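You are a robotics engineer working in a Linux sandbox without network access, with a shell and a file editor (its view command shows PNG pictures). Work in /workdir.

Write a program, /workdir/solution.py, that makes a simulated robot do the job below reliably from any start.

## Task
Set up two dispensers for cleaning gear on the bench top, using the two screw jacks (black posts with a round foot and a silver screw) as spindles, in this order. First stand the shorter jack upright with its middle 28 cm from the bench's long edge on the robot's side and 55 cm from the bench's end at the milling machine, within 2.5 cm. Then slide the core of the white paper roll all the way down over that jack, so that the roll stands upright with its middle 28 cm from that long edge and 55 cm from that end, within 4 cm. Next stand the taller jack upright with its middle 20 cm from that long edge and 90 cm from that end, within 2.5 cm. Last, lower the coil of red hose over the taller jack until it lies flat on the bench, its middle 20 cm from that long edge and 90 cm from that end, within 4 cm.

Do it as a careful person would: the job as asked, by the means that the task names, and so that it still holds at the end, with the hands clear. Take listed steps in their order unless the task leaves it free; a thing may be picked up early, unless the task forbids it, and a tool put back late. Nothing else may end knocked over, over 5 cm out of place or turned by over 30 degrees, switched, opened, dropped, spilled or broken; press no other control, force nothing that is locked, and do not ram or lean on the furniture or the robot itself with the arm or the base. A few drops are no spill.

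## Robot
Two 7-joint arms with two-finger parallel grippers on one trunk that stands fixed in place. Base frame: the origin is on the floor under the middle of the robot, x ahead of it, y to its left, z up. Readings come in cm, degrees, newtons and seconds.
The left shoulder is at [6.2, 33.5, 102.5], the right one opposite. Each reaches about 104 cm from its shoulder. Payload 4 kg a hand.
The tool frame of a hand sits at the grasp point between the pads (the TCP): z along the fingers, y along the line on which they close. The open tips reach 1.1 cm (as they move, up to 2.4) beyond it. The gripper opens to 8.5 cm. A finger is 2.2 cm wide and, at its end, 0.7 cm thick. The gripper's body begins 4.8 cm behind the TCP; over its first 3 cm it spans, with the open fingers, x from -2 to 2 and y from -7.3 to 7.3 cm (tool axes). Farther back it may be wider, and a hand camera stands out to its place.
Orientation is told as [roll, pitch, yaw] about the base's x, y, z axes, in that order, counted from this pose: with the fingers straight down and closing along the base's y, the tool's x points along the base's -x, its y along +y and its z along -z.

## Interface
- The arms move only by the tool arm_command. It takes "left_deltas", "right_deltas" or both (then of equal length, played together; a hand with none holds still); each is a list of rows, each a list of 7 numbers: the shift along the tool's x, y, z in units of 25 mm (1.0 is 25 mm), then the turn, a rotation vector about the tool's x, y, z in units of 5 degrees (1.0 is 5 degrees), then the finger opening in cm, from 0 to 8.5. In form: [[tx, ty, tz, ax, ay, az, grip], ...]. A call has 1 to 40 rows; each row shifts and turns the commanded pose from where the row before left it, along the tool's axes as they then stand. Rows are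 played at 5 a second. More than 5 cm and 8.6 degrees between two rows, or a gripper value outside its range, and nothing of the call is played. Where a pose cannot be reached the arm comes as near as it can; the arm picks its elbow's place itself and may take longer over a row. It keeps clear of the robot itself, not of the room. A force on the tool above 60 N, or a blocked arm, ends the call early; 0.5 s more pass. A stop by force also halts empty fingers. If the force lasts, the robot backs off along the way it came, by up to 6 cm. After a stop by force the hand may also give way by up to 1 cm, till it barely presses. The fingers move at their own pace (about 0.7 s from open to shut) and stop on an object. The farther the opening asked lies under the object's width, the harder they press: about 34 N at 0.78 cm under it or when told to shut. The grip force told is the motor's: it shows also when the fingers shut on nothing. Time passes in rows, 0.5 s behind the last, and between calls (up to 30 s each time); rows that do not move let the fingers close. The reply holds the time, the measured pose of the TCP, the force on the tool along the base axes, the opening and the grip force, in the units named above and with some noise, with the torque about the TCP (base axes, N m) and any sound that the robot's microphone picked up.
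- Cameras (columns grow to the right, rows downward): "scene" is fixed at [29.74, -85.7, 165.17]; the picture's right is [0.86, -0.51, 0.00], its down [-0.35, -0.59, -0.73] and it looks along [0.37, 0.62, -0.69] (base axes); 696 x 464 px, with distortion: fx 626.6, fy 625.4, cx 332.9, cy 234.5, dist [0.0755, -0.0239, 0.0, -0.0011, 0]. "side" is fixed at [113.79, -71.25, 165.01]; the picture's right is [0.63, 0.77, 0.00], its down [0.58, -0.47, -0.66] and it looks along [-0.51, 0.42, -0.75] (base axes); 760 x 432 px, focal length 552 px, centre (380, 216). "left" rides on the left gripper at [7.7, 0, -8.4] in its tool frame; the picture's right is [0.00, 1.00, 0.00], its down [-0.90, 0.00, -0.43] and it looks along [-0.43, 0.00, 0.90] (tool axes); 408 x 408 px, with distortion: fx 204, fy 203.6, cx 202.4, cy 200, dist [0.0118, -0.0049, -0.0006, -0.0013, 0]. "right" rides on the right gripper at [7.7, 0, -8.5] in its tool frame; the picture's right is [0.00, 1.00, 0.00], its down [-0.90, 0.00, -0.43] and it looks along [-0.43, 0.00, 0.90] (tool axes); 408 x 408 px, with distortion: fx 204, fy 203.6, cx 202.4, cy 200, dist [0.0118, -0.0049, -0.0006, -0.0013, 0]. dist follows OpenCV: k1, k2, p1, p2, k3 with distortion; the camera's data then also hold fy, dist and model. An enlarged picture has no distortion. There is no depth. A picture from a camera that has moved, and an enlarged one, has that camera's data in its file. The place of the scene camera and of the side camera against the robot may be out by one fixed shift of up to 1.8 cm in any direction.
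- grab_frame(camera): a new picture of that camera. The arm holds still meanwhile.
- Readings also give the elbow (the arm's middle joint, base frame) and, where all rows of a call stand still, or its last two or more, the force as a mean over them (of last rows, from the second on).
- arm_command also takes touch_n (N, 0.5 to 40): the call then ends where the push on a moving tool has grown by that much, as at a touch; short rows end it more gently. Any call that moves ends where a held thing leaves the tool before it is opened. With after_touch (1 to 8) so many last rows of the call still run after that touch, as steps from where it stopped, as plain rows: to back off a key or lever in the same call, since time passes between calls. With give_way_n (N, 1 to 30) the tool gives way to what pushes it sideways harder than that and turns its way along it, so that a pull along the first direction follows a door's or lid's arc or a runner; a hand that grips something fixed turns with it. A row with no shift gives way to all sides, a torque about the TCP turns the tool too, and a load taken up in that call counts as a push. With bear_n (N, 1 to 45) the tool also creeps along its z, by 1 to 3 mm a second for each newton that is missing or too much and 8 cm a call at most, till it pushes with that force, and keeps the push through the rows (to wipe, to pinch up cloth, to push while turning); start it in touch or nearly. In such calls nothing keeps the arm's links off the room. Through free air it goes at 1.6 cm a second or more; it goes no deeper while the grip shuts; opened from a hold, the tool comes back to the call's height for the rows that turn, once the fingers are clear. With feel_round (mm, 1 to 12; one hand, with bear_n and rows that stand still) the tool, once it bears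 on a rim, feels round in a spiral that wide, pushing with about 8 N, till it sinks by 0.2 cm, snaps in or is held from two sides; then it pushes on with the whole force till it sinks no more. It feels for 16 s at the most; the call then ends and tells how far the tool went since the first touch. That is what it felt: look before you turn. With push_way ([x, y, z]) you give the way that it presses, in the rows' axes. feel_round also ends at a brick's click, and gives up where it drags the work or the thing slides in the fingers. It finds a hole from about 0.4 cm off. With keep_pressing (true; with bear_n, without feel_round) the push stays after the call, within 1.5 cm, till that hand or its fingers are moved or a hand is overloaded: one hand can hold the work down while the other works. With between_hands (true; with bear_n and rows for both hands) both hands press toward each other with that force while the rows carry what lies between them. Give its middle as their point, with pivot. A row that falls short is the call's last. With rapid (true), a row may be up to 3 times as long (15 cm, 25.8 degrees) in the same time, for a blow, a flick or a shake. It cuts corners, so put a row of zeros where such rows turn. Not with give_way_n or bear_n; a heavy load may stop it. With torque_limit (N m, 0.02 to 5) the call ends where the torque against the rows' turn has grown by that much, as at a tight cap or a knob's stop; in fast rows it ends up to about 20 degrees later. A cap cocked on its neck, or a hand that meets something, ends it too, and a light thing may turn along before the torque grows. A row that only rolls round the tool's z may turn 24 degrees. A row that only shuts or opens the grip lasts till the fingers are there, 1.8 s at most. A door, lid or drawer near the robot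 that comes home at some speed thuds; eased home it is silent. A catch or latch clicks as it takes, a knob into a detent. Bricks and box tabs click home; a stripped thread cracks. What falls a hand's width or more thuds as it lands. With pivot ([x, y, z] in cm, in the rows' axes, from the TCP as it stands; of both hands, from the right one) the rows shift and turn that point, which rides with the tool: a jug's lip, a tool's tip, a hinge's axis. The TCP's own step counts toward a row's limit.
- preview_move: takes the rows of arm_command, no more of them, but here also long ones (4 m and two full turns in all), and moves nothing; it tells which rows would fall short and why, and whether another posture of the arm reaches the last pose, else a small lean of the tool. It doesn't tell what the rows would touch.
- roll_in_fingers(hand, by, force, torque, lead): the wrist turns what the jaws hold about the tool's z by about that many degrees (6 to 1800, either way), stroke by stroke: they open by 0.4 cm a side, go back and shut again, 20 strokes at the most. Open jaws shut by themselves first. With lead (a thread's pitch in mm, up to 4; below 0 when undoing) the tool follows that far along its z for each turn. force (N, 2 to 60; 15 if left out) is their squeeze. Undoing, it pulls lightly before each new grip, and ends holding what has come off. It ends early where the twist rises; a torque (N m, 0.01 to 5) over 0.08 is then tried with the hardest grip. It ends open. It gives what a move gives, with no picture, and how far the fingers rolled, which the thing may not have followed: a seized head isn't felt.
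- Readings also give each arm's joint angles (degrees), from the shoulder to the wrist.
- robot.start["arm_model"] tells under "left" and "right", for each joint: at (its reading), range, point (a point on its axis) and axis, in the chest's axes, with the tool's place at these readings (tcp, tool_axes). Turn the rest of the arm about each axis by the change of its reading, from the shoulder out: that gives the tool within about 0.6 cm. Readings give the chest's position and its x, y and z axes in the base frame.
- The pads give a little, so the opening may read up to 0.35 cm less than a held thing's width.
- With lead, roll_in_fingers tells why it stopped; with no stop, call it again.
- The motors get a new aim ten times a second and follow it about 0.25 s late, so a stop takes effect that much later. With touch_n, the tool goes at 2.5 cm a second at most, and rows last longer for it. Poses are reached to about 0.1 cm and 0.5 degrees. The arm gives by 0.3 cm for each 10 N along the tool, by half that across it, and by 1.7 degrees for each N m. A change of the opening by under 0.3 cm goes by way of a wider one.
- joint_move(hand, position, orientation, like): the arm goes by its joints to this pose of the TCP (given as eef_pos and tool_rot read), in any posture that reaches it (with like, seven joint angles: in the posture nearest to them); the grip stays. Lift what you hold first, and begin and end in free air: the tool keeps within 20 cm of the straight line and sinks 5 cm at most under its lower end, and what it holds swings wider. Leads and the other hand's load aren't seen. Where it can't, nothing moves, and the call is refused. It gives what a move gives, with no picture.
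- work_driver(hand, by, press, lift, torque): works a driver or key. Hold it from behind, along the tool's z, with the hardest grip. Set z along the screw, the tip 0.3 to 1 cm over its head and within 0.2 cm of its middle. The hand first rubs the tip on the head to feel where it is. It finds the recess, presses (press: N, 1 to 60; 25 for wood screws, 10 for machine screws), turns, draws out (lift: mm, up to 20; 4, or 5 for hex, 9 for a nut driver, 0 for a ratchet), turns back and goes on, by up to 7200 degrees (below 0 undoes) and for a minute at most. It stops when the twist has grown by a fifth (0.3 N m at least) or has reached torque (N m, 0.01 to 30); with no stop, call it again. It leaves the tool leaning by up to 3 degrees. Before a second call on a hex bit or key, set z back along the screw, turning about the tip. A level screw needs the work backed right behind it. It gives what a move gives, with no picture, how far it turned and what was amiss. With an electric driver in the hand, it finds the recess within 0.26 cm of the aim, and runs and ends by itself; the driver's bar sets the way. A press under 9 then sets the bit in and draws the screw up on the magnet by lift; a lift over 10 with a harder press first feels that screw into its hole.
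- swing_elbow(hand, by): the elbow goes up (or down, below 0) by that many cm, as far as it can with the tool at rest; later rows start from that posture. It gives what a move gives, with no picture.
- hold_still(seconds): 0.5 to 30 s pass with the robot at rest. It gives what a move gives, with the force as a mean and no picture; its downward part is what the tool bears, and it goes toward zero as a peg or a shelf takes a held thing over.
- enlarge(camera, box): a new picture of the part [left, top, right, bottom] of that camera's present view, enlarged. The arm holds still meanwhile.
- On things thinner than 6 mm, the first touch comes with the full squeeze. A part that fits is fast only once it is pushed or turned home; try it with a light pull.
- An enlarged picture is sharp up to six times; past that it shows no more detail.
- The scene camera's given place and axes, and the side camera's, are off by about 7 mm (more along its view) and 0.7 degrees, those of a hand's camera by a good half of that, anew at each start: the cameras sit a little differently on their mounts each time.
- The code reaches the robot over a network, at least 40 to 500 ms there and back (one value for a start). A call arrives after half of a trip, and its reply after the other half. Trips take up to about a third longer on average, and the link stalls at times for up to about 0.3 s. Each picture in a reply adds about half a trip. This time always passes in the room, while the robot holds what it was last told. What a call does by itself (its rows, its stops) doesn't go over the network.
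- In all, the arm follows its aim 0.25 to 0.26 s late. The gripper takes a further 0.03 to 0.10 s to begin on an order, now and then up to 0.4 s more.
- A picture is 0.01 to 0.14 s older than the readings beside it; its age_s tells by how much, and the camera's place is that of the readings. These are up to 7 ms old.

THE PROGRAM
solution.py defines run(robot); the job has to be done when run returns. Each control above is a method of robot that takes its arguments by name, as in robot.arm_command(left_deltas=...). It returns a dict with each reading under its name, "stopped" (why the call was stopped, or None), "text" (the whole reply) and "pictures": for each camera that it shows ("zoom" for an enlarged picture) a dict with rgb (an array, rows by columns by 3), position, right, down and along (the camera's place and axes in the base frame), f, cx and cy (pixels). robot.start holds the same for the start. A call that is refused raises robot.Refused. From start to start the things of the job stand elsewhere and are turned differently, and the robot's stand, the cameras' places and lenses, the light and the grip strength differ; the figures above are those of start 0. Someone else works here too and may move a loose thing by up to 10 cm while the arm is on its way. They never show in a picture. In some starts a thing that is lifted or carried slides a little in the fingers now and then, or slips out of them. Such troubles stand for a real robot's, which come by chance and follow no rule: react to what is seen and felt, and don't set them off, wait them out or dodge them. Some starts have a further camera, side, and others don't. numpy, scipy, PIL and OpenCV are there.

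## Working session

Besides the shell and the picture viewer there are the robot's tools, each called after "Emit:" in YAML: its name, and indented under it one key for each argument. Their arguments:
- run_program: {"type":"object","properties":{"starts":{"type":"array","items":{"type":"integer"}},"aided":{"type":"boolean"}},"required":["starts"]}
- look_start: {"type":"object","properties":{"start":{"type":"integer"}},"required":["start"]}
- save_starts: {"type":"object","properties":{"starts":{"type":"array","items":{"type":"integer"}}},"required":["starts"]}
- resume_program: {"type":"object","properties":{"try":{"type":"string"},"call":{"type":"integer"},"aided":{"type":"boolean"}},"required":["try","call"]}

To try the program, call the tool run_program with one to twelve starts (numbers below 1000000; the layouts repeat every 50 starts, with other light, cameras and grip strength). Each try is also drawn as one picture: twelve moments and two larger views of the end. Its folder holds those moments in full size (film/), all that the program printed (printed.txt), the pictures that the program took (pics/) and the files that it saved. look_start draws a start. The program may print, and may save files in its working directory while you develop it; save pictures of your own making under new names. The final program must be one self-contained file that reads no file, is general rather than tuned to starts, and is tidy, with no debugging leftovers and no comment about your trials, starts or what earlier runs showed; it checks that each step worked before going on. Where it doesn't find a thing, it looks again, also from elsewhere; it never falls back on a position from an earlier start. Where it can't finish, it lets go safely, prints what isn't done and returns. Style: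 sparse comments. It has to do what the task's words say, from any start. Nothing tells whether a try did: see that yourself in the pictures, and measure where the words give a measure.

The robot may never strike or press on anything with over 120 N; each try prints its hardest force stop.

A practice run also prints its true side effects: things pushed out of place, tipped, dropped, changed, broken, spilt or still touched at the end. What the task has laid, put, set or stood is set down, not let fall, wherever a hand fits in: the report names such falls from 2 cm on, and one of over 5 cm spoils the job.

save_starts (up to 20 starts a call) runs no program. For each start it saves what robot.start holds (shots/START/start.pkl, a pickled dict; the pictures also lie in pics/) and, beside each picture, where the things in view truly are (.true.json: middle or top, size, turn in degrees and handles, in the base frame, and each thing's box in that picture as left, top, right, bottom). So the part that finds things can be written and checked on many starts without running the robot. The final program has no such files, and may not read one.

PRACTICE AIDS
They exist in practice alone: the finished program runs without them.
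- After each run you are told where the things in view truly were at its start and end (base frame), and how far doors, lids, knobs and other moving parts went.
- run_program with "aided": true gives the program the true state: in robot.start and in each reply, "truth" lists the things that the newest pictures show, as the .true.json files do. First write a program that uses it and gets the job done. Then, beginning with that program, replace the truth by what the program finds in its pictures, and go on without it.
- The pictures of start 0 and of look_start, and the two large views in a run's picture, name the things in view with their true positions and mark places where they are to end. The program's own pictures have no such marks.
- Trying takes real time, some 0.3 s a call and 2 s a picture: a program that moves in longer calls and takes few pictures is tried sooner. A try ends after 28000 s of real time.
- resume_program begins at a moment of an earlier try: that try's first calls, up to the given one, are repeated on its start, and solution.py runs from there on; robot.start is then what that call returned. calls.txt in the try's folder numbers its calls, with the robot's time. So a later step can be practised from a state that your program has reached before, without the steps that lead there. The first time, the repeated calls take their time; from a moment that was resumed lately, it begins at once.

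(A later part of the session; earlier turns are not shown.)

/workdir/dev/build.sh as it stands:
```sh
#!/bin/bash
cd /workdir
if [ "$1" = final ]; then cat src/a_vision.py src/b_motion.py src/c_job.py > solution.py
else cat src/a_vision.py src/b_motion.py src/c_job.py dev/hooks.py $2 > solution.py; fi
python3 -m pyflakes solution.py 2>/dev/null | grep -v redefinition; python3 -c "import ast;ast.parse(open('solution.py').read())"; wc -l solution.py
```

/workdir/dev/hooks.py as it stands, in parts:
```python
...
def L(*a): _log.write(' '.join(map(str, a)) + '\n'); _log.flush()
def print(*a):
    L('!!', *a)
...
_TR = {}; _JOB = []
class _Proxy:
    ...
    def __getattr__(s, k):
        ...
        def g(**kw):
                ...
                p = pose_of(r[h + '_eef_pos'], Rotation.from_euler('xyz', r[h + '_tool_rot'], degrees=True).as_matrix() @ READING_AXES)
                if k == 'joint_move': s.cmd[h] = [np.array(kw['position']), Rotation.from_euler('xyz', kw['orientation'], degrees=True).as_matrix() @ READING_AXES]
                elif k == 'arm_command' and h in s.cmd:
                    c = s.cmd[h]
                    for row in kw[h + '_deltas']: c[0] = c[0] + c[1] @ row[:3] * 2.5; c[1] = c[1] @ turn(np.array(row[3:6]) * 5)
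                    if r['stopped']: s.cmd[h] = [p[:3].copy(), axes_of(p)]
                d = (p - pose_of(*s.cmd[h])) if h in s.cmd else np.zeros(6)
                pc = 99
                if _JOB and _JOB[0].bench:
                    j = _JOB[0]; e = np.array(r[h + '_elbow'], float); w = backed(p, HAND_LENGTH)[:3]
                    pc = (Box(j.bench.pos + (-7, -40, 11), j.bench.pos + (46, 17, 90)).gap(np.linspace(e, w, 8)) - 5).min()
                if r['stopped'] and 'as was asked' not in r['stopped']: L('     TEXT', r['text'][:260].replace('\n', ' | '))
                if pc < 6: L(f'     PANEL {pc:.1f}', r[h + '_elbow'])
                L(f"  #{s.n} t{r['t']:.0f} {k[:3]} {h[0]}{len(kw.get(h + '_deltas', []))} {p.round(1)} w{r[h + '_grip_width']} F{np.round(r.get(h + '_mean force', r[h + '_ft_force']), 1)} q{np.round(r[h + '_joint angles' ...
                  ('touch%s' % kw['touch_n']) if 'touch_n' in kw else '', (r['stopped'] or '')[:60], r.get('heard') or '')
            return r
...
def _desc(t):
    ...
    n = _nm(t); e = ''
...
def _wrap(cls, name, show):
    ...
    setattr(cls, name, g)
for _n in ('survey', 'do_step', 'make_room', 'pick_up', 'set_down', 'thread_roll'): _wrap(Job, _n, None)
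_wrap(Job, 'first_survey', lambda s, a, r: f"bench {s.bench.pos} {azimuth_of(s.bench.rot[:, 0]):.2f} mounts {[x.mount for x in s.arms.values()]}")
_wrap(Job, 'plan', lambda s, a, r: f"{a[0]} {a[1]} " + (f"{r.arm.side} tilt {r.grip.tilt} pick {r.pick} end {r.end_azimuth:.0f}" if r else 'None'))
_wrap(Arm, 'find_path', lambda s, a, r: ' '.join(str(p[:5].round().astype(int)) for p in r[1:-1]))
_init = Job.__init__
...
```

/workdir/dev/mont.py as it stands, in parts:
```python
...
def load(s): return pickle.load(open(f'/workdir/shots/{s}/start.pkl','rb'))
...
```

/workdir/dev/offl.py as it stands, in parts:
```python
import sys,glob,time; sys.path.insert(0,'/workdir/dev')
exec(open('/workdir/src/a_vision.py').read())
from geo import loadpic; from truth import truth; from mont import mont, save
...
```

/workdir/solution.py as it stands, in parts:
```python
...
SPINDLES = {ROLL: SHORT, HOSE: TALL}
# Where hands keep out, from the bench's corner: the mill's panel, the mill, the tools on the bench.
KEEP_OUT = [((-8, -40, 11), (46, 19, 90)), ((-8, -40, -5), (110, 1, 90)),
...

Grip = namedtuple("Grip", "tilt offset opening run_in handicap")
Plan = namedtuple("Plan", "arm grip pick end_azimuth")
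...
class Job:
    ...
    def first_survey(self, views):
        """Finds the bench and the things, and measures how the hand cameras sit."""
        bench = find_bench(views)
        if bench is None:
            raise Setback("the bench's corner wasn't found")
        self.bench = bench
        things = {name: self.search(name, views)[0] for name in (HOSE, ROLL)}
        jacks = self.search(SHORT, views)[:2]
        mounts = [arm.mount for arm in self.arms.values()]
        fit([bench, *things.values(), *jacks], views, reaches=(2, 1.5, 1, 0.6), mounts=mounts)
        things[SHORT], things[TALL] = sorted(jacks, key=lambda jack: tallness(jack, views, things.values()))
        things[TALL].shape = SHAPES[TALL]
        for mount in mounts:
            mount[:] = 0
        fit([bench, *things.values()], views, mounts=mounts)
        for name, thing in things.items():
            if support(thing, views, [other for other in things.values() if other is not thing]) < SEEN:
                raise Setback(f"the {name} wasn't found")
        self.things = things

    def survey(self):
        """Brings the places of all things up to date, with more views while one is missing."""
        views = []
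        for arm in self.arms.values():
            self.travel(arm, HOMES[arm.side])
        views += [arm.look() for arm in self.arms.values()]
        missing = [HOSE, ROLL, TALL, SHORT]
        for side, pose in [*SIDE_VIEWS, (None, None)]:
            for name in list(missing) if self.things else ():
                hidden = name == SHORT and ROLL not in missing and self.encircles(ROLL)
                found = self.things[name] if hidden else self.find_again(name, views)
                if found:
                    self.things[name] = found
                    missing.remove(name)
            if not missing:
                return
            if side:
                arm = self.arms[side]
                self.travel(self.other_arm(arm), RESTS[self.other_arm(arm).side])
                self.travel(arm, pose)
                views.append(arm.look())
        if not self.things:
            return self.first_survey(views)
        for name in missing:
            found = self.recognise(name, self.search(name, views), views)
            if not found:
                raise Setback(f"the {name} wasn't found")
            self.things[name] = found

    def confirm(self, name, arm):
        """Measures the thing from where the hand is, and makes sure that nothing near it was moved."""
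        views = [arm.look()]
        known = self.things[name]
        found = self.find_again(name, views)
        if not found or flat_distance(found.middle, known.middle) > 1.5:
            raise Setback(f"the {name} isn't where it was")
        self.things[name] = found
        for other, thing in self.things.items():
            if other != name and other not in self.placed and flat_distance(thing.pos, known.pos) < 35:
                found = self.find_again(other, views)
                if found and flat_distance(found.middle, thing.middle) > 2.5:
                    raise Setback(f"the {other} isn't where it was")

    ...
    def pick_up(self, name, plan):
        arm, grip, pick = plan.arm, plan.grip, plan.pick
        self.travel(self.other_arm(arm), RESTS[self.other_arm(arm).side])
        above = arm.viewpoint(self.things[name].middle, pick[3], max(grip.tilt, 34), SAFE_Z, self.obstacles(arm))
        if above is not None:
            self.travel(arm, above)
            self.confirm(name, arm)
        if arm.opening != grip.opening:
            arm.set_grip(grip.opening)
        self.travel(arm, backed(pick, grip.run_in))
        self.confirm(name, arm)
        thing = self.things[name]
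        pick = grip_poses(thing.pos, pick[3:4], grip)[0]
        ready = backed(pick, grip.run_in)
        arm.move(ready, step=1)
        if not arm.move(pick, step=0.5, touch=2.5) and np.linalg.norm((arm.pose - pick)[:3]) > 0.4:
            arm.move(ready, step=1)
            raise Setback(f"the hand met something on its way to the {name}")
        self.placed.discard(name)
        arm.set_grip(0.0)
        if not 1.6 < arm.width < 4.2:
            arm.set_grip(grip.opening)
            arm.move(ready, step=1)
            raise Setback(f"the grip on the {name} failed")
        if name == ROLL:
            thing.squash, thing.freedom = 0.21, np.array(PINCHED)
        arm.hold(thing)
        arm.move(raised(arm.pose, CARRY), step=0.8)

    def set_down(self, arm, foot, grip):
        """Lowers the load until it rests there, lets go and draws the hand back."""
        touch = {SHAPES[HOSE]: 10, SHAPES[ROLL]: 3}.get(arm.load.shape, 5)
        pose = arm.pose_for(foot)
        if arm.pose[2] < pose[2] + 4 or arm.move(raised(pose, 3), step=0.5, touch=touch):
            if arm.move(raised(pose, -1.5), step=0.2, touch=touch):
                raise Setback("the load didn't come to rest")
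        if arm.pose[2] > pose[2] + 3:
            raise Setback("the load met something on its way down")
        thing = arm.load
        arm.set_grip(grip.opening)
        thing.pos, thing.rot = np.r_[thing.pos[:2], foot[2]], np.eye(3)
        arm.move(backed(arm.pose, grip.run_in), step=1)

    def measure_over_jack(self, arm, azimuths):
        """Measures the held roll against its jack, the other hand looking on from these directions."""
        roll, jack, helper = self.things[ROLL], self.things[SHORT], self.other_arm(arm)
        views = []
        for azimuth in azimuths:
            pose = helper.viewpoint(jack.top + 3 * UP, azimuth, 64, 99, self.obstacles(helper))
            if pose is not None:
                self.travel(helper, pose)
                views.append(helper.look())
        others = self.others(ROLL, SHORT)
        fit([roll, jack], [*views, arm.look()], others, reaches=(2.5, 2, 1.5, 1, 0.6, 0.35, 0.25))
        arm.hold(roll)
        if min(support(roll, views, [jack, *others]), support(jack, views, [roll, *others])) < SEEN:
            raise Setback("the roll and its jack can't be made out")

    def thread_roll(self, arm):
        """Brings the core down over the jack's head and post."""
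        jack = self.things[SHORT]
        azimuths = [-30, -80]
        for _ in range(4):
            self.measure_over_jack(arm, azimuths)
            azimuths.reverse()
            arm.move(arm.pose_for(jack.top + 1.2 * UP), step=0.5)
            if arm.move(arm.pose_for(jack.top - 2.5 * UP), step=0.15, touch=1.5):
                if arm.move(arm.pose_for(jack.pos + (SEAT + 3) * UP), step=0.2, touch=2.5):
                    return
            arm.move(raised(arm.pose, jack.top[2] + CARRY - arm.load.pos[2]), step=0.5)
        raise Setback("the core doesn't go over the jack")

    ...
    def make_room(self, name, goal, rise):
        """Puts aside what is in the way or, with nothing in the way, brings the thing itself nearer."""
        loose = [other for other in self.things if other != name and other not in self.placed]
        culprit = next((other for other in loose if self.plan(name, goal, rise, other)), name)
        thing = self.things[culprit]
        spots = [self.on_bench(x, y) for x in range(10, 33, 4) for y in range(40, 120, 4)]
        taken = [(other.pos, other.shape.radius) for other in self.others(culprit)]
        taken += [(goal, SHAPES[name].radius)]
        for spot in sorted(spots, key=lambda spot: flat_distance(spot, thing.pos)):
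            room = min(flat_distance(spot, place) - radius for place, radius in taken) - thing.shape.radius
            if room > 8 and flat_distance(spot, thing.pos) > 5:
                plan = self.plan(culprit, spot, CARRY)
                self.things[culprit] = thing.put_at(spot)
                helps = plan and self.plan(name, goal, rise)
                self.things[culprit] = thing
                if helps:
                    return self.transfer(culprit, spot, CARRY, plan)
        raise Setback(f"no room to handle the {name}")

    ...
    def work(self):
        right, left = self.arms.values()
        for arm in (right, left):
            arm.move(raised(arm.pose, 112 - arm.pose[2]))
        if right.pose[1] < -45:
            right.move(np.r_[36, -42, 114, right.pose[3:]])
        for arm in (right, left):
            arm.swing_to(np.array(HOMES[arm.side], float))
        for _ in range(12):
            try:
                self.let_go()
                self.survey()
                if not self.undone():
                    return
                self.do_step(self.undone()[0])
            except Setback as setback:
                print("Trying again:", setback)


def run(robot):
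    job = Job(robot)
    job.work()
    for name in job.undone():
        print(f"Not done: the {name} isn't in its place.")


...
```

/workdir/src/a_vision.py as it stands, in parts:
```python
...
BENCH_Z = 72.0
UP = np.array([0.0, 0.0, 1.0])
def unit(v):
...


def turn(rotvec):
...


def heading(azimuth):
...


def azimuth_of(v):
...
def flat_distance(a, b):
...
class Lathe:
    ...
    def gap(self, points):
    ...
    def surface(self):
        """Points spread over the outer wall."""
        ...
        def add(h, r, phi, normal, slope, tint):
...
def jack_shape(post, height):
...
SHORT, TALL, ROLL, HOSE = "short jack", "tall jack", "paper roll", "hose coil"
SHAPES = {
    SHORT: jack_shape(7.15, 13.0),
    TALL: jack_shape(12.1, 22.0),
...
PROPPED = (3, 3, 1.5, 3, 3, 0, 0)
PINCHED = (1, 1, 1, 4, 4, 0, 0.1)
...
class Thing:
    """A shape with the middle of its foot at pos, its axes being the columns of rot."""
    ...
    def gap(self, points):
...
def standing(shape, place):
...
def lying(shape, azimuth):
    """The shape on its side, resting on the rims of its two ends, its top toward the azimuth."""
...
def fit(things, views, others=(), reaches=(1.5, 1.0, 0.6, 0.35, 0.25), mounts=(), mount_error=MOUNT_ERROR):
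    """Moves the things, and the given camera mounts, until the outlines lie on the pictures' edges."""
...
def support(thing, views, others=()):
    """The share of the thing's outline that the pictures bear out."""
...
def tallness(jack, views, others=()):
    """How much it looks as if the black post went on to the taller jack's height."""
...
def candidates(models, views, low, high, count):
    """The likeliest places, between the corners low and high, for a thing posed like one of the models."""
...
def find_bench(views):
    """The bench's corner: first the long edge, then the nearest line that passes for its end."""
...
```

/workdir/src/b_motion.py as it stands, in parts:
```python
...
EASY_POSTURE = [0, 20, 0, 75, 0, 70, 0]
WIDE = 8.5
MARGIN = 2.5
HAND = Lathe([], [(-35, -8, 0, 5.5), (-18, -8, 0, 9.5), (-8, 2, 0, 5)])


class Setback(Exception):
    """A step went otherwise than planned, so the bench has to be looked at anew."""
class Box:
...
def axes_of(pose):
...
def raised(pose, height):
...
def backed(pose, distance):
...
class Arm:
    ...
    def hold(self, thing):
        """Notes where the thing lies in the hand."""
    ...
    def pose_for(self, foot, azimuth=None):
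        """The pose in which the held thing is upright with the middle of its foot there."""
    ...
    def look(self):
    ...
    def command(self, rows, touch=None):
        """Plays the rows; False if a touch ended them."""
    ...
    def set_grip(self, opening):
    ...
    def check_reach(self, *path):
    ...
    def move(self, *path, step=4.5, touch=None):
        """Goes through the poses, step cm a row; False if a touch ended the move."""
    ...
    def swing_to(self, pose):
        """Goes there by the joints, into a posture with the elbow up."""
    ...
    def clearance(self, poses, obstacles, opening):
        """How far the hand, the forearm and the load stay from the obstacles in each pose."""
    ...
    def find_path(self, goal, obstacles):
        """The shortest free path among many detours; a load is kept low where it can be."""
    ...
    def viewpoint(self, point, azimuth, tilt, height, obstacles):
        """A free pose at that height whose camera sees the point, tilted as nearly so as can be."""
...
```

```bash
cd /workdir && cat > src/c_job.py <<'EOF'


# ---------------------------------------------------------------- the bench

# Distances from the bench's long edge and from its end, in the order of the steps.
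GOALS = {SHORT: (28, 55), ROLL: (28, 55), TALL: (20, 90), HOSE: (20, 90)}
SPINDLES = {ROLL: SHORT, HOSE: TALL}
# Where hands keep out, from the bench's corner: the mill's panel, the mill, the tools on the bench.
KEEP_OUT = [((-8, -40, 11), (46, 19, 90)), ((-8, -40, -5), (110, 1, 90)),
            ((-2, 133, -5), (75, 180, 26)), ((34, 103, -5), (75, 180, 12))]
# The core comes to rest on the jack's foot, this high over the bench.
SEAT = 2.1
SEEN, SURE = 0.5, 0.75


class Scene:
    """What the pictures have shown of the bench and the things on it."""

    def __init__(self):
        self.bench = None
        self.things = {}

    def on_bench(self, x, y):
        return self.bench.pos + self.bench.rot @ (x, y, 0)

    def others(self, *names):
        return [thing for name, thing in self.things.items() if name not in names]

    def obstacles(self, *without):
        if not self.things:
            return []
        return [*self.others(*without), *(Box(self.bench.pos + low, self.bench.pos + high) for low, high in KEEP_OUT)]

    def encircles(self, name, foot=None):
        """Whether the thing is a roll or coil that, with its foot there, is round its jack."""
        if name not in SPINDLES:
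            return False
        jack = self.things[SPINDLES[name]]
        foot = self.things[name].pos if foot is None else foot
        return jack.lean < 10 and flat_distance(foot, jack.pos) < SHAPES[name].rings[0, 2]

    def free_spots(self, name, room):
        """Places, the nearest first, where the thing can stand with so much room round it."""
        thing = self.things[name]
        spots = [np.r_[thing.pos[:2], BENCH_Z]]
        spots += [self.on_bench(x, y) for x in range(10, 37, 4) for y in range(36, 124, 4)]
        axis = np.outer(np.linspace(1, thing.shape.height, 6), UP)
        return [spot for spot in sorted(spots, key=lambda spot: flat_distance(spot, thing.pos))
                if all(other.gap(spot + axis).min() > thing.shape.radius + room for other in self.obstacles(name))]

    def learn(self, views, mounts):
        """Finds the bench and the things, and measures how the hand cameras sit."""
        self.bench = find_bench(views)
        if self.bench is None:
            raise Setback("the bench's corner wasn't found")
        things = {name: self.search([standing(SHAPES[name], UP)], views)[0] for name in (HOSE, ROLL)}
        jacks = self.search([standing(SHAPES[SHORT], UP)], views)[:2]
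        fit([self.bench, *things.values(), *jacks], views, reaches=(2, 1.5, 1, 0.6), mounts=mounts)
        things[SHORT], things[TALL] = sorted(jacks, key=lambda jack: tallness(jack, views, things.values()))
        things[TALL].shape = SHAPES[TALL]
        for mount in mounts:
            mount[:] = 0
        fit([self.bench, *things.values()], views, mounts=mounts)
        for name, thing in things.items():
            if support(thing, views, [other for other in things.values() if other is not thing]) < SEEN:
                for mount in mounts:
                    mount[:] = 0
                raise Setback(f"the {name} wasn't found")
        self.things = things

    def search(self, models, views):
        return candidates(models, views, self.on_bench(0, 15), self.on_bench(62, 130), 5)

    def recognise(self, name, trials, views, enough=SEEN):
        """The trial pose that the pictures bear out best, if any."""
        others = self.others(name)
        twin = self.things.get({SHORT: TALL, TALL: SHORT}.get(name))
        best = None
        for trial in trials:
            if name in SPINDLES and trial.lean < 45:
                trial.freedom = np.array(PROPPED)
                fit([trial], views, others)
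                if trial.pos[2] < BENCH_Z + 1:
                    trial = standing(trial.shape, trial.middle)
            fit([trial], views, others)
            score = support(trial, views, others)
            if score > enough and not (twin and flat_distance(trial.pos, twin.pos) < 4):
                best, enough = trial, score
            if enough > SURE:
                break
        return best

    def find_near(self, name, views):
        """The thing where it was last known to be, or not far from there."""
        known = self.things[name]
        trials = [copy.copy(known)]
        if name == ROLL and flat_distance(known.pos, self.things[SHORT].pos) < 8:
            trials += [Thing(known.shape, self.things[SHORT].pos + height * UP) for height in (SEAT, SHORT_POST)]
        return self.recognise(name, trials, views, 0.8 * SEEN) or self.recognise(
            name, candidates([standing(known.shape, UP)], views, known.middle - 14, known.middle + 14, 3), views)

    def find_anywhere(self, name, views):
        shape, last = SHAPES[name], self.things[name].middle
        found = self.recognise(name, self.search([standing(shape, UP)], views), views)
        if found or name == HOSE:
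            return found
        fallen = [lying(shape, azimuth) for azimuth in range(0, 180 if name == ROLL else 360, 12)]
        return self.recognise(name, candidates(fallen, views, last - 20, last + 20, 6), views) or self.recognise(
            name, self.search(fallen, views), views)

    def update(self, missing, views, finder):
        """Looks for the missing things and returns those that weren't found."""
        left = []
        for name in missing:
            roll = self.things[ROLL]
            if name == SHORT and ROLL not in left and roll.lean < 10 and roll.pos[2] > BENCH_Z + 1:
                found = self.things[SHORT] if flat_distance(roll.pos, self.things[SHORT].pos) < 0.8 else standing(
                    SHAPES[SHORT], roll.pos)
            else:
                found = finder(name, views)
            if found:
                self.things[name] = found
            else:
                left.append(name)
        return left

    def confirm(self, name, view, tolerance):
        """Measures the thing anew, and makes sure that neither it nor one near it was moved."""
        known = self.things[name]
        found = self.recognise(name, [copy.copy(known)], [view], 0.7 * SEEN)
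        if not found or flat_distance(found.middle, known.middle) > tolerance:
            raise Setback(f"the {name} isn't where it was")
        self.things[name] = found
        for other, thing in self.things.items():
            hidden = other == SHORT and self.encircles(ROLL)
            if other != name and not hidden and flat_distance(thing.pos, known.pos) < 35:
                found = self.find_near(other, [view])
                if found and flat_distance(found.middle, thing.middle) > 2.5:
                    raise Setback(f"the {other} isn't where it was")


# ---------------------------------------------------------------- grips

# Tilt is counted from the thing's axis; offset leads from its foot to the TCP: ahead, to the left, up.
Grip = namedtuple("Grip", "tilt offset opening run_in handicap")
Plan = namedtuple("Plan", "arm grip pick put")


def core_grip(tilt):
    """One finger goes into the roll's core, as deep as its slanting width fits there."""
    sin, cos, tan = (f(np.radians(tilt)) for f in (np.sin, np.cos, np.tan))
    depth = min(max((3.0 - 2.2 * cos) / tan, 3.0 * sin * cos), 3.0)
    span = depth * tan + min(depth / tan, 2.2 * cos)
    ahead = depth * tan - span / 2 + 1.1 * cos - 2.15 * sin
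    return Grip(tilt, (ahead, -3.45, 23 - depth + 1.1 * sin + 2.15 * cos), 5.7, 7, 0.08 * tilt)


def grips(name, threading):
    """Ways to hold an upright thing."""
    if name == HOSE:
        return [Grip(tilt, (0, side * 11.5, 3.7), 7.0, 12, 0.04 * tilt) for tilt in (0, 10, 20) for side in (-1, 1)]
    if name == ROLL:
        return [core_grip(tilt) for tilt in range(10, 36 if threading else 60, 2)]
    return [Grip(tilt, (0, 0, SHAPES[name].height - 1.4), WIDE, 10, 0.03 * abs(tilt - 25))
            for tilt in range(10, 75, 5)]


def grip_poses(thing, azimuths, grip):
    offsets = turn(np.outer(azimuths, UP)) @ grip.offset
    return np.c_[thing.pos + offsets @ thing.rot.T, azimuths, np.full(len(azimuths), grip.tilt), 0 * azimuths]


def fallen_grips(thing):
    """For a thing on its side: poses that hold an end, each with the point of the other end's rim on the bench."""
    shape = thing.shape
    if shape is SHAPES[ROLL]:
        for foot, axis in ((thing.pos, thing.axis), (thing.top, -thing.axis)):
            for grip in map(core_grip, (20, 30, 40, 50)):
                for side in (-1, 1):
                    ahead, left, up = grip.offset
                    point = foot + up * axis - ahead * UP + side * left * np.cross(UP, axis)
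                    yield np.r_[point, azimuth_of(-axis), 90 - grip.tilt, 0], foot - shape.radius * UP
        return
    for turned, tilt, bank in itertools.product((0, 180), (0, 10, 20, 30, 40), (0, -8, 8)):
        pose = backed(np.r_[thing.top - thing.axis, azimuth_of(thing.axis) + turned, tilt, bank], PAD)
        pose[2] = BENCH_Z + 0.2 + 2.3 * np.cos(np.radians(tilt)) + 1.1 * np.sin(np.radians(tilt)) + 0.04 * abs(bank)
        pose[3] = azimuth_of(heading(pose[3]))
        yield pose, thing.pos - shape.radius * UP


def raising_arc(pick, rim, rise, swing, tilt):
    """Poses that lift the held end about the rim by rise, while the hand swings and comes to that tilt."""
    share = np.linspace(0, 1, 13)
    held = backed(pick, -PAD)[:3] - rim
    lift = turn(np.outer(share * rise, unit(np.cross(held, UP))))
    points = rim + np.einsum("nij,nj->ni", turn(np.outer(share * swing, UP)), lift @ held)
    return backed(np.c_[points, np.linspace(pick[3:], (pick[3] + swing, tilt, 0), len(share))], PAD)


# ---------------------------------------------------------------- the job

HOMES = {"right": (55, -30, 115, 0, 20, 0), "left": (55, 24, 115, 0, 20, 0)}
RESTS = {"right": (44, -40, 115, 0, 15, 0), "left": (44, 40, 115, 0, 15, 0)}
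SIDE_VIEWS = [("left", (66, 14, 110, -42, 50, 0)), ("right", (64, -20, 112, 32, 48, 0)),
              ("right", (68, -27, 112, -15, 50, 0)), ("right", (66, -26, 101, -48, 58, 0))]
VIEW_CHANGES = np.array([(0, 0, 0, 0, 0, 0), (5, 6, 1, -10, -5, 0), (-6, -3, 2, 10, 4, 0)])
SAFE_Z = 106.0
CARRY = 2.5
ROUNDS = 24


class Job:
    def __init__(self, robot):
        self.setbacks = (Setback, robot.Refused)
        self.arms = {side: Arm(robot, side) for side in ("right", "left")}
        self.scene = Scene()
        self.placed = set()
        self.failed_picks = []
        self.failed_surveys = 0

    def other_arm(self, arm):
        return next(other for other in self.arms.values() if other is not arm)

    def obstacles(self, arm):
        return [other for other in self.scene.obstacles() if other is not arm.load] + [self.other_arm(arm).hand]

    def fits(self, arm, pose):
        return arm.slack(pose[None]) > 0 and arm.clearance(pose[None], self.obstacles(arm), arm.width) > 1

    # ------------------------------------------------------------ moving and looking

    def travel(self, arm, goal):
        """Goes there on a free path; just over the bench a load is carried slowly and stops at a touch."""
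        goal = np.array(goal, float)
        if np.abs(goal - arm.pose).max() < 0.7:
            return
        path = arm.find_path(goal, self.obstacles(arm))[1:]
        arm.check_reach(*path)
        if not arm.load:
            arm.move(*path)
            return
        for pose in path:
            if arm.load.pos[2] + min(pose[2] - arm.pose[2], 0) > BENCH_Z + 2 * CARRY:
                arm.move(pose, step=2.5)
            elif not arm.move(pose, step=1, touch=4):
                raise Setback("the load touched something")

    def retire(self, arm, pose):
        """Takes the empty hand up to that pose, and the arm into its easy posture."""
        pose = np.array(pose, float)
        if abs(arm.pose[3]) < 170 or self.scene.things:
            try:
                self.travel(arm, pose)
            except Setback as setback:
                print("Going round:", setback)
        if np.abs(pose - arm.pose).max() > 2:
            arm.move(raised(arm.pose, 112 - arm.pose[2]))
            if arm.pose[1] < -45:
                arm.move(np.r_[36, -42, 114, arm.pose[3:]])
        if np.abs(pose - arm.pose).max() > 2 or arm.twisted:
            arm.swing_to(pose)

    def survey(self):
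        """Brings the places of all things up to date, with more views while one is missing."""
        scene = self.scene
        views = [arm.look() for arm in self.arms.values()]
        missing = [HOSE, ROLL, TALL, SHORT]
        self.failed_surveys += 1
        for side, pose in [*SIDE_VIEWS, (None, None)]:
            if scene.things:
                missing = scene.update(missing, views, scene.find_near)
            if not missing or not side:
                break
            arm, pose = self.arms[side], pose + VIEW_CHANGES[(self.failed_surveys - 1) % len(VIEW_CHANGES)]
            self.retire(self.other_arm(arm), RESTS[self.other_arm(arm).side])
            if self.fits(arm, pose):
                self.travel(arm, pose)
                views.append(arm.look())
        if not scene.things:
            scene.learn(views, [arm.mount for arm in self.arms.values()])
        elif missing := scene.update(missing, views, scene.find_anywhere):
            raise Setback(f"the {missing[0]} wasn't found")
        self.failed_surveys = 0

    # ------------------------------------------------------------ planning

    def doubt(self, picks):
        """How many picks like each of these have gone wrong."""
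        return sum(np.all(np.abs(picks - failed) < (3, 3, 3, 15, 6, 6), axis=-1) for failed in self.failed_picks)

    def lifts(self, name, goal):
        """How high the thing has to be raised where it is, and over the goal."""
        feet = self.scene.things[name].pos, goal
        around = [self.scene.encircles(name, foot) for foot in feet]
        return [self.scene.things[SPINDLES[name]].top[2] + CARRY - foot[2] if here and not all(around) else CARRY
                for foot, here in zip(feet, around)]

    def plan(self, name, goal, *without):
        """The roomiest way to take the upright thing to the goal."""
        thing, there = self.scene.things[name], Thing(SHAPES[name], goal)
        ignored = (name, *without, SPINDLES.get(name) if self.scene.encircles(name, goal) else None)
        if any(other.gap(thing.shape.surface() + goal).min() < 1 for other in self.scene.others(*ignored)):
            return None
        swings = np.arange(-130, 131, 10.0) if name == HOSE else np.arange(-80, 81, 10.0)
        obstacles, lifts = self.scene.obstacles(name, *without), self.lifts(name, goal)
        best, top = None, -np.inf
        for arm, grip in itertools.product(self.arms.values(), grips(name, max(lifts) > CARRY)):
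            ends = []
            for end, lift in zip((thing, there), lifts):
                poses = grip_poses(end, azimuth_of(end.pos - arm.shoulder) + swings, grip)
                route = np.vstack([poses, backed(poses, grip.run_in / 2), backed(poses, grip.run_in),
                                   raised(poses, lift)])
                room = arm.clearance(route, obstacles, grip.opening).reshape(4, -1).min(0)
                slack = arm.slack(route).reshape(4, -1).min(0)
                merit = room.clip(None, 4) + 0.3 * slack.clip(None, 3) - 0.03 * abs(end.pos[1] - arm.shoulder[1])
                merit -= (0.003 if name == HOSE else 0.02) * np.abs(swings) + self.doubt(poses)
                ends.append((poses, np.where((room > 1) & (slack > 0), merit, -np.inf)))
            (picks, pick_merit), (puts, put_merit) = ends
            merits = pick_merit[:, None] + put_merit - 0.01 * np.abs(picks[:, 3:4] - puts[:, 3]) - grip.handicap
            i, j = np.unravel_index(np.argmax(merits), merits.shape)
            if merits[i, j] > top:
                best, top = Plan(arm, grip, picks[i], puts[j]), merits[i, j]
        return best

    def plan_raising(self, name, *without):
        """The easiest way to raise the fallen thing by one end; it turns between the pads as it rises."""
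        thing, obstacles = self.scene.things[name], self.scene.obstacles(name, *without)
        options = []
        for pick, rim in fallen_grips(thing):
            for swing, tilt in itertools.product(range(-120, 121, 30), range(0, 51, 10)):
                slip = (90 - pick[4] + tilt) if name == ROLL else abs(tilt - pick[4])
                cost = 0.02 * abs(swing) + 0.05 * slip + 0.3 * abs(pick[5]) + self.doubt(pick)
                options.append((cost, pick, rim, swing, tilt))
        for _, pick, rim, swing, tilt in sorted(options, key=lambda option: option[0]):
            arc = raising_arc(pick, rim, thing.lean, swing, tilt)
            route = np.vstack([backed(pick, 7), arc, backed(arc[-1], 7)])
            for arm in sorted(self.arms.values(), key=lambda arm: flat_distance(arm.shoulder, rim)):
                if arm.slack(route).min() > 0 and arm.clearance(route, obstacles, 5.7).min() > 0.7:
                    return Plan(arm, Grip(pick[4], None, 5.7, 7, 0), pick, arc)
        return None

    # ------------------------------------------------------------ handling

    def take(self, name, plan, onward):
        """Closes the fingers on the thing, if the arm can go on from there; returns how far it was off."""
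        arm, grip, scene = plan.arm, plan.grip, self.scene
        planned = scene.things[name]
        self.failed_picks.append(plan.pick)
        self.retire(self.other_arm(arm), RESTS[self.other_arm(arm).side])
        above = arm.viewpoint(planned.middle, plan.pick[3], max(grip.tilt, 34), SAFE_Z, self.obstacles(arm))
        if above is not None:
            self.travel(arm, above)
            scene.confirm(name, arm.look(), 1.5)
        if arm.opening != grip.opening:
            arm.set_grip(grip.opening)
        self.travel(arm, backed(plan.pick, grip.run_in))
        scene.confirm(name, arm.look(), 1.5)
        held = (plan.pick[:3] - planned.pos) @ planned.rot
        pick = np.r_[scene.things[name].pos + scene.things[name].rot @ held, plan.pick[3:]]
        ready = backed(pick, grip.run_in)
        arm.check_reach(ready, pick, *onward)
        arm.move(ready, step=1)
        try:
            if not arm.move(pick, step=0.5, touch=2.5) and np.linalg.norm((arm.pose - pick)[:3]) > 0.5:
                raise Setback(f"the hand met something on its way to the {name}")
            scene.confirm(name, arm.look(), 1.5 if name == HOSE else 0.8)
            self.placed.discard(name)
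            arm.set_grip(0.0)
            if not 1.6 < arm.width < 4.4:
                arm.set_grip(grip.opening)
                raise Setback(f"the grip on the {name} failed")
        except Setback:
            arm.move(ready, step=1)
            raise
        self.failed_picks.pop()
        return pick - plan.pick

    def lower(self, arm, foot):
        """Lowers the load until it rests on something; returns how far above that foot it did."""
        touch = {SHAPES[HOSE]: 10, SHAPES[ROLL]: 3}.get(arm.load.shape, 5)
        pose = arm.pose_for(foot)
        if arm.pose[2] < pose[2] + 4 or arm.move(raised(pose, 3), step=0.5, touch=touch):
            arm.move(raised(pose, -1.5), step=0.15, touch=touch)
        return arm.pose[2] - pose[2]

    def release(self, arm, grip):
        arm.set_grip(grip.opening)
        arm.move(backed(arm.pose, grip.run_in), step=1)

    def measure_over_jack(self, arm, azimuths):
        """Measures the held roll against its jack, the other hand looking on from these directions."""
        roll, jack, helper = self.scene.things[ROLL], self.scene.things[SHORT], self.other_arm(arm)
        views = []
        for azimuth in azimuths:
            pose = helper.viewpoint(jack.top + 3 * UP, azimuth, 64, 99, self.obstacles(helper))
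            if pose is not None:
                self.travel(helper, pose)
                views.append(helper.look())
        others = self.scene.others(ROLL, SHORT)
        fit([roll, jack], [*views, arm.look()], others, reaches=(2.5, 2, 1.5, 1, 0.6, 0.35, 0.25))
        arm.hold(roll)
        if min(support(roll, views, [jack, *others]), support(jack, views, [roll, *others])) < SEEN:
            raise Setback("the roll and its jack can't be made out")

    def thread_roll(self, arm):
        """Brings the core down over the jack's head and post."""
        jack = self.scene.things[SHORT]
        azimuths = [-30, -80]
        for shift in (0, 0.5, -0.5, 1.0, 0, -0.5):
            self.measure_over_jack(arm, azimuths)
            azimuths.reverse()
            foot = jack.pos + shift * arm.hand.rot[:, 1] * (1, 1, 0)
            arm.move(arm.pose_for(np.r_[foot[:2], arm.load.pos[2]]), step=0.4)
            if arm.move(arm.pose_for(foot + (SEAT + 2) * UP), step=0.12, touch=2.5):
                return
            arm.move(raised(arm.pose, 1.2), step=0.4)
        raise Setback("the core doesn't go over the jack")

    def transfer(self, name, goal, plan):
        arm = plan.arm
        lift, drop = self.lifts(name, goal)
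        self.take(name, plan, [raised(plan.pick, lift), raised(plan.put, drop), plan.put])
        thing = self.scene.things[name]
        if name == ROLL:
            thing.squash, thing.freedom = 0.18, np.array(PINCHED)
        arm.hold(thing)
        arm.move(raised(arm.pose, lift), step=0.8)
        self.travel(arm, arm.pose_for(goal + drop * UP, plan.put[3]))
        if name == ROLL and drop > CARRY:
            self.thread_roll(arm)
            goal = np.r_[thing.pos[:2], goal[2]]
        elif not arm.move(arm.pose_for(goal + drop * UP), step=0.5, touch=4):
            raise Setback("the load touched something")
        if self.lower(arm, goal) > 4:
            raise Setback("the load met something on its way down")
        self.release(arm, plan.grip)
        thing.pos[2] = goal[2]

    def raise_fallen(self, name, plan):
        arm, thing = plan.arm, self.scene.things[name]
        arc = plan.put + self.take(name, plan, plan.put[3::3])
        arm.set_grip(arm.width - LIGHT_GRIP)
        for pose in arc[1:]:
            arm.move(pose, step=0.8)
        self.release(arm, plan.grip)
        self.scene.things[name] = standing(thing.shape, backed(arc[-1], -PAD))

    def make_room(self, name, planner, goal):
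        """Puts aside what is in the way or, with nothing in the way, brings the thing itself nearer."""
        things = self.scene.things
        loose = [other for other in things if other != name and other not in self.placed and things[other].lean < 45]
        culprit = next((other for other in loose if planner(other)), name)
        thing = things[culprit]
        for room in (8, 4) if thing.lean < 45 else ():
            for spot in self.scene.free_spots(culprit, room):
                apart = flat_distance(spot, goal) - SHAPES[name].radius - thing.shape.radius
                plan = apart > room and flat_distance(spot, thing.pos) > 5 and self.plan(culprit, spot)
                things[culprit] = standing(thing.shape, spot)
                helps = plan and planner()
                things[culprit] = thing
                if helps:
                    return self.transfer(culprit, spot, plan)
        raise Setback(f"no room to handle the {name}")

    def do_step(self, name):
        for fallen, thing in self.scene.things.items():
            if thing.lean > 45:
                if plan := self.plan_raising(fallen):
                    return self.raise_fallen(fallen, plan)
                return self.make_room(fallen, lambda *without: self.plan_raising(fallen, *without), thing.middle)
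        goal = self.scene.things[SHORT].pos + SEAT * UP if name == ROLL else self.scene.on_bench(*GOALS[name])
        if plan := self.plan(name, goal):
            self.transfer(name, goal, plan)
            self.placed.add(name)
        else:
            self.make_room(name, lambda *without: self.plan(name, goal, *without), goal)

    def put_aside(self, arm):
        """Sets down what the hand still holds, on the nearest free spot."""
        name = next(name for name, thing in self.scene.things.items() if thing is arm.load)
        if self.scene.encircles(name):
            jack = self.scene.things[SPINDLES[name]]
            arm.move(raised(arm.pose, max(jack.top[2] + CARRY - arm.load.pos[2], 0)), step=0.8)
        for spot in self.scene.free_spots(name, 1.5):
            pose = arm.pose_for(spot + CARRY * UP)
            if self.fits(arm, pose):
                if flat_distance(spot, arm.load.pos) > 0.1:
                    self.travel(arm, pose)
                break
        self.lower(arm, np.r_[arm.load.pos[:2], BENCH_Z])
        self.release(arm, grips(name, False)[0])

    def clear_hands(self):
        for arm in self.arms.values():
            if arm.load:
                self.put_aside(arm)
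            elif self.scene.things and arm.pose[2] < SAFE_Z - 8:
                arm.move(backed(arm.pose, 6), step=1)
        for arm in self.arms.values():
            self.retire(arm, HOMES[arm.side])

    def undone(self):
        for name in [name for name in GOALS if name in self.placed]:
            thing = self.scene.things[name]
            off = flat_distance(thing.middle, self.scene.on_bench(*GOALS[name]))
            if name in SPINDLES:
                good = (off < 3.4 and SPINDLES[name] in self.placed and self.scene.encircles(name)
                        and thing.pos[2] < BENCH_Z + (SEAT if name == ROLL else 0) + 1.5)
            else:
                good = off < 2.0
            if not good or thing.lean > 8:
                self.placed.discard(name)
        return [name for name in GOALS if name not in self.placed]

    def work(self):
        for rounds_left in range(ROUNDS, -1, -1):
            try:
                self.clear_hands()
                if self.failed_surveys > len(VIEW_CHANGES):
                    return
                self.survey()
                if not self.undone():
                    return
                if rounds_left:
                    self.do_step(self.undone()[0])
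            except self.setbacks as setback:
                print("Trying again:", setback)


def run(robot):
    job = Job(robot)
    job.work()
    for name in job.undone():
        print(f"Not done: the {name} isn't in its place.")
EOF
python3 - <<'EOF'
p='/workdir/src/a_vision.py'; s=open(p).read()
s=s.replace('''SHAPES = {
    SHORT: jack_shape(7.15, 13.0),''','''SHORT_POST = 7.15
SHAPES = {
    SHORT: jack_shape(SHORT_POST, 13.0),''')
open(p,'w').write(s)
p='/workdir/src/b_motion.py'; s=open(p).read()
s=s.replace("WIDE = 8.5\n","WIDE = 8.5\nPAD = 1.2\nLIGHT_GRIP = 0.1\n")
open(p,'w').write(s)
p='/workdir/dev/hooks.py'; s=open(p).read()
s=s.replace("_JOB[0].bench:","_JOB[0].scene.bench:").replace("j = _JOB[0]; e","j = _JOB[0].scene; e")
s=s.replace("""                if r['stopped'] and 'as was asked' not in r['stopped']: L('     TEXT', r['text'][:260].replace('\\n', ' | '))\n""","")
a=s.index("for _n in ('survey'"); b=s.index("_wrap(Arm, 'find_path'")
s=s[:a]+'''for _n in ('survey', 'do_step', 'make_room', 'take', 'lower', 'thread_roll', 'raise_fallen', 'put_aside'): _wrap(Job, _n, None)
_wrap(Scene, 'learn', lambda s, a, r: f"bench {s.bench.pos} {azimuth_of(s.bench.rot[:, 0]):.2f} mounts {a[1][0]} {a[1][1]}")
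_wrap(Scene, 'find_anywhere', lambda s, a, r: _desc(r))
_wrap(Job, 'plan', lambda s, a, r: f"{a[0]} {a[1]} " + (f"{r.arm.side} tilt {r.grip.tilt} pick {r.pick} end {r.put[3]:.0f}" if r else 'None'))
_wrap(Job, 'plan_raising', lambda s, a, r: f"{a[0]} " + (f"{r.arm.side} pick {r.pick} end {r.put[-1]}" if r else 'None'))
'''+s[b:]
s=s.replace("""_wrap(Arm, 'find_path', lambda s, a, r: ' '.join(str(p[:5].round().astype(int)) for p in r[1:-1]))""","""_fp = Arm.find_path
def _find_path(s, g, o):
    r = _fp(s, g, o)
    if len(r) > 2: L('< path', ' '.join(str(p[:5].round().astype(int)) for p in r[1:-1]))
    return r
Arm.find_path = _find_path""")
open(p,'w').write(s)
EOF
cat > dev/x_probe.py <<'EOF'

# experiment: where is the core, felt with the jack's head
def _thread(self, arm):
    jack = self.scene.things[SHORT]; az = [-30, -80]
    for shift in (0, 0.5, -0.5, 1.0, 0):
        self.measure_over_jack(arm, az); az.reverse()
        way = unit(arm.hand.rot[:, 1] * (1, 1, 0))
        foot = jack.pos + shift * way
        arm.move(arm.pose_for(np.r_[foot[:2], arm.load.pos[2]]), step=0.4)
        if arm.move(arm.pose_for(foot + 11.3 * UP), step=0.1, touch=2.0): break
        arm.move(raised(arm.pose, 1.2), step=0.4)
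    else:
        L('PROBE no entry'); raise SystemExit
    self.measure_over_jack(arm, az)
    roll = arm.load
    def still():
        arm.command([[0] * 6 + [0.0]] * 10); return arm.force.copy()
    fwd = np.cross(way, UP)
    L('PROBE shift', shift, 'way', way, 'w', arm.width, 'sq', round(roll.squash, 3), 'tilt', arm.pose[4].round(), 'foot-jack', ((roll.pos - jack.pos) @ np.c_[fwd, way]), 'axis', roll.axis @ np.c_[fwd, way], 'top-tcp', (roll.top - arm.pose[:3]) @ np.c_[fwd, way, UP],
      'true-vis', (np.array(_TR['paper'][0]) - roll.middle - (np.array(_TR['short'][0]) - jack.pos) * (1, 1, 0)) @ np.c_[fwd, way] if 'paper' in _TR else '')
    home = arm.pose.copy()
    for nm, d in (('+way', way), ('-way', -way), ('+fwd', fwd), ('-fwd', -fwd)):
        out = []
        for k in range(0, 9):
            arm.move(home + np.r_[0.2 * k * d, 0, 0, 0], step=0.2); f = still()
            out.append(f"{(roll.pos - jack.pos) @ d:.2f}:{f @ d:.1f}")
            if f @ d < -0.9: break
        L('PROBE', nm, ' '.join(out))
        arm.move(home, step=0.3)
    ok = arm.move(arm.pose_for(np.r_[roll.pos[:2], BENCH_Z + SEAT + 2]), step=0.12, touch=2.5)
    L('PROBE down', ok, arm.load.pos[2] - BENCH_Z, arm.force)
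    raise SystemExit
Job.thread_roll = _thread
_run2 = run
def run(robot):
    try: _run2(robot)
    except SystemExit: pass
EOF
dev/build.sh dev dev/x_probe.py; python3 - <<'EOF'
import sys; sys.path.insert(0,'/workdir/dev')
for f in('a_vision','b_motion','c_job'): exec(open(f'/workdir/src/{f}.py').read())
print(axes_of([0,0,0,0,25,0]).round(2)); print(lying(SHAPES[TALL],30).top, lying(SHAPES[ROLL],30).top)
EOF
```

```text
1335 solution.py
[[ 0.91  0.    0.42]
 [ 0.   -1.    0.  ]
 [ 0.42 -0.   -0.91]]
[19.01131098 10.97618551 73.35313918] [19.91858429 11.5        77.6       ]
```

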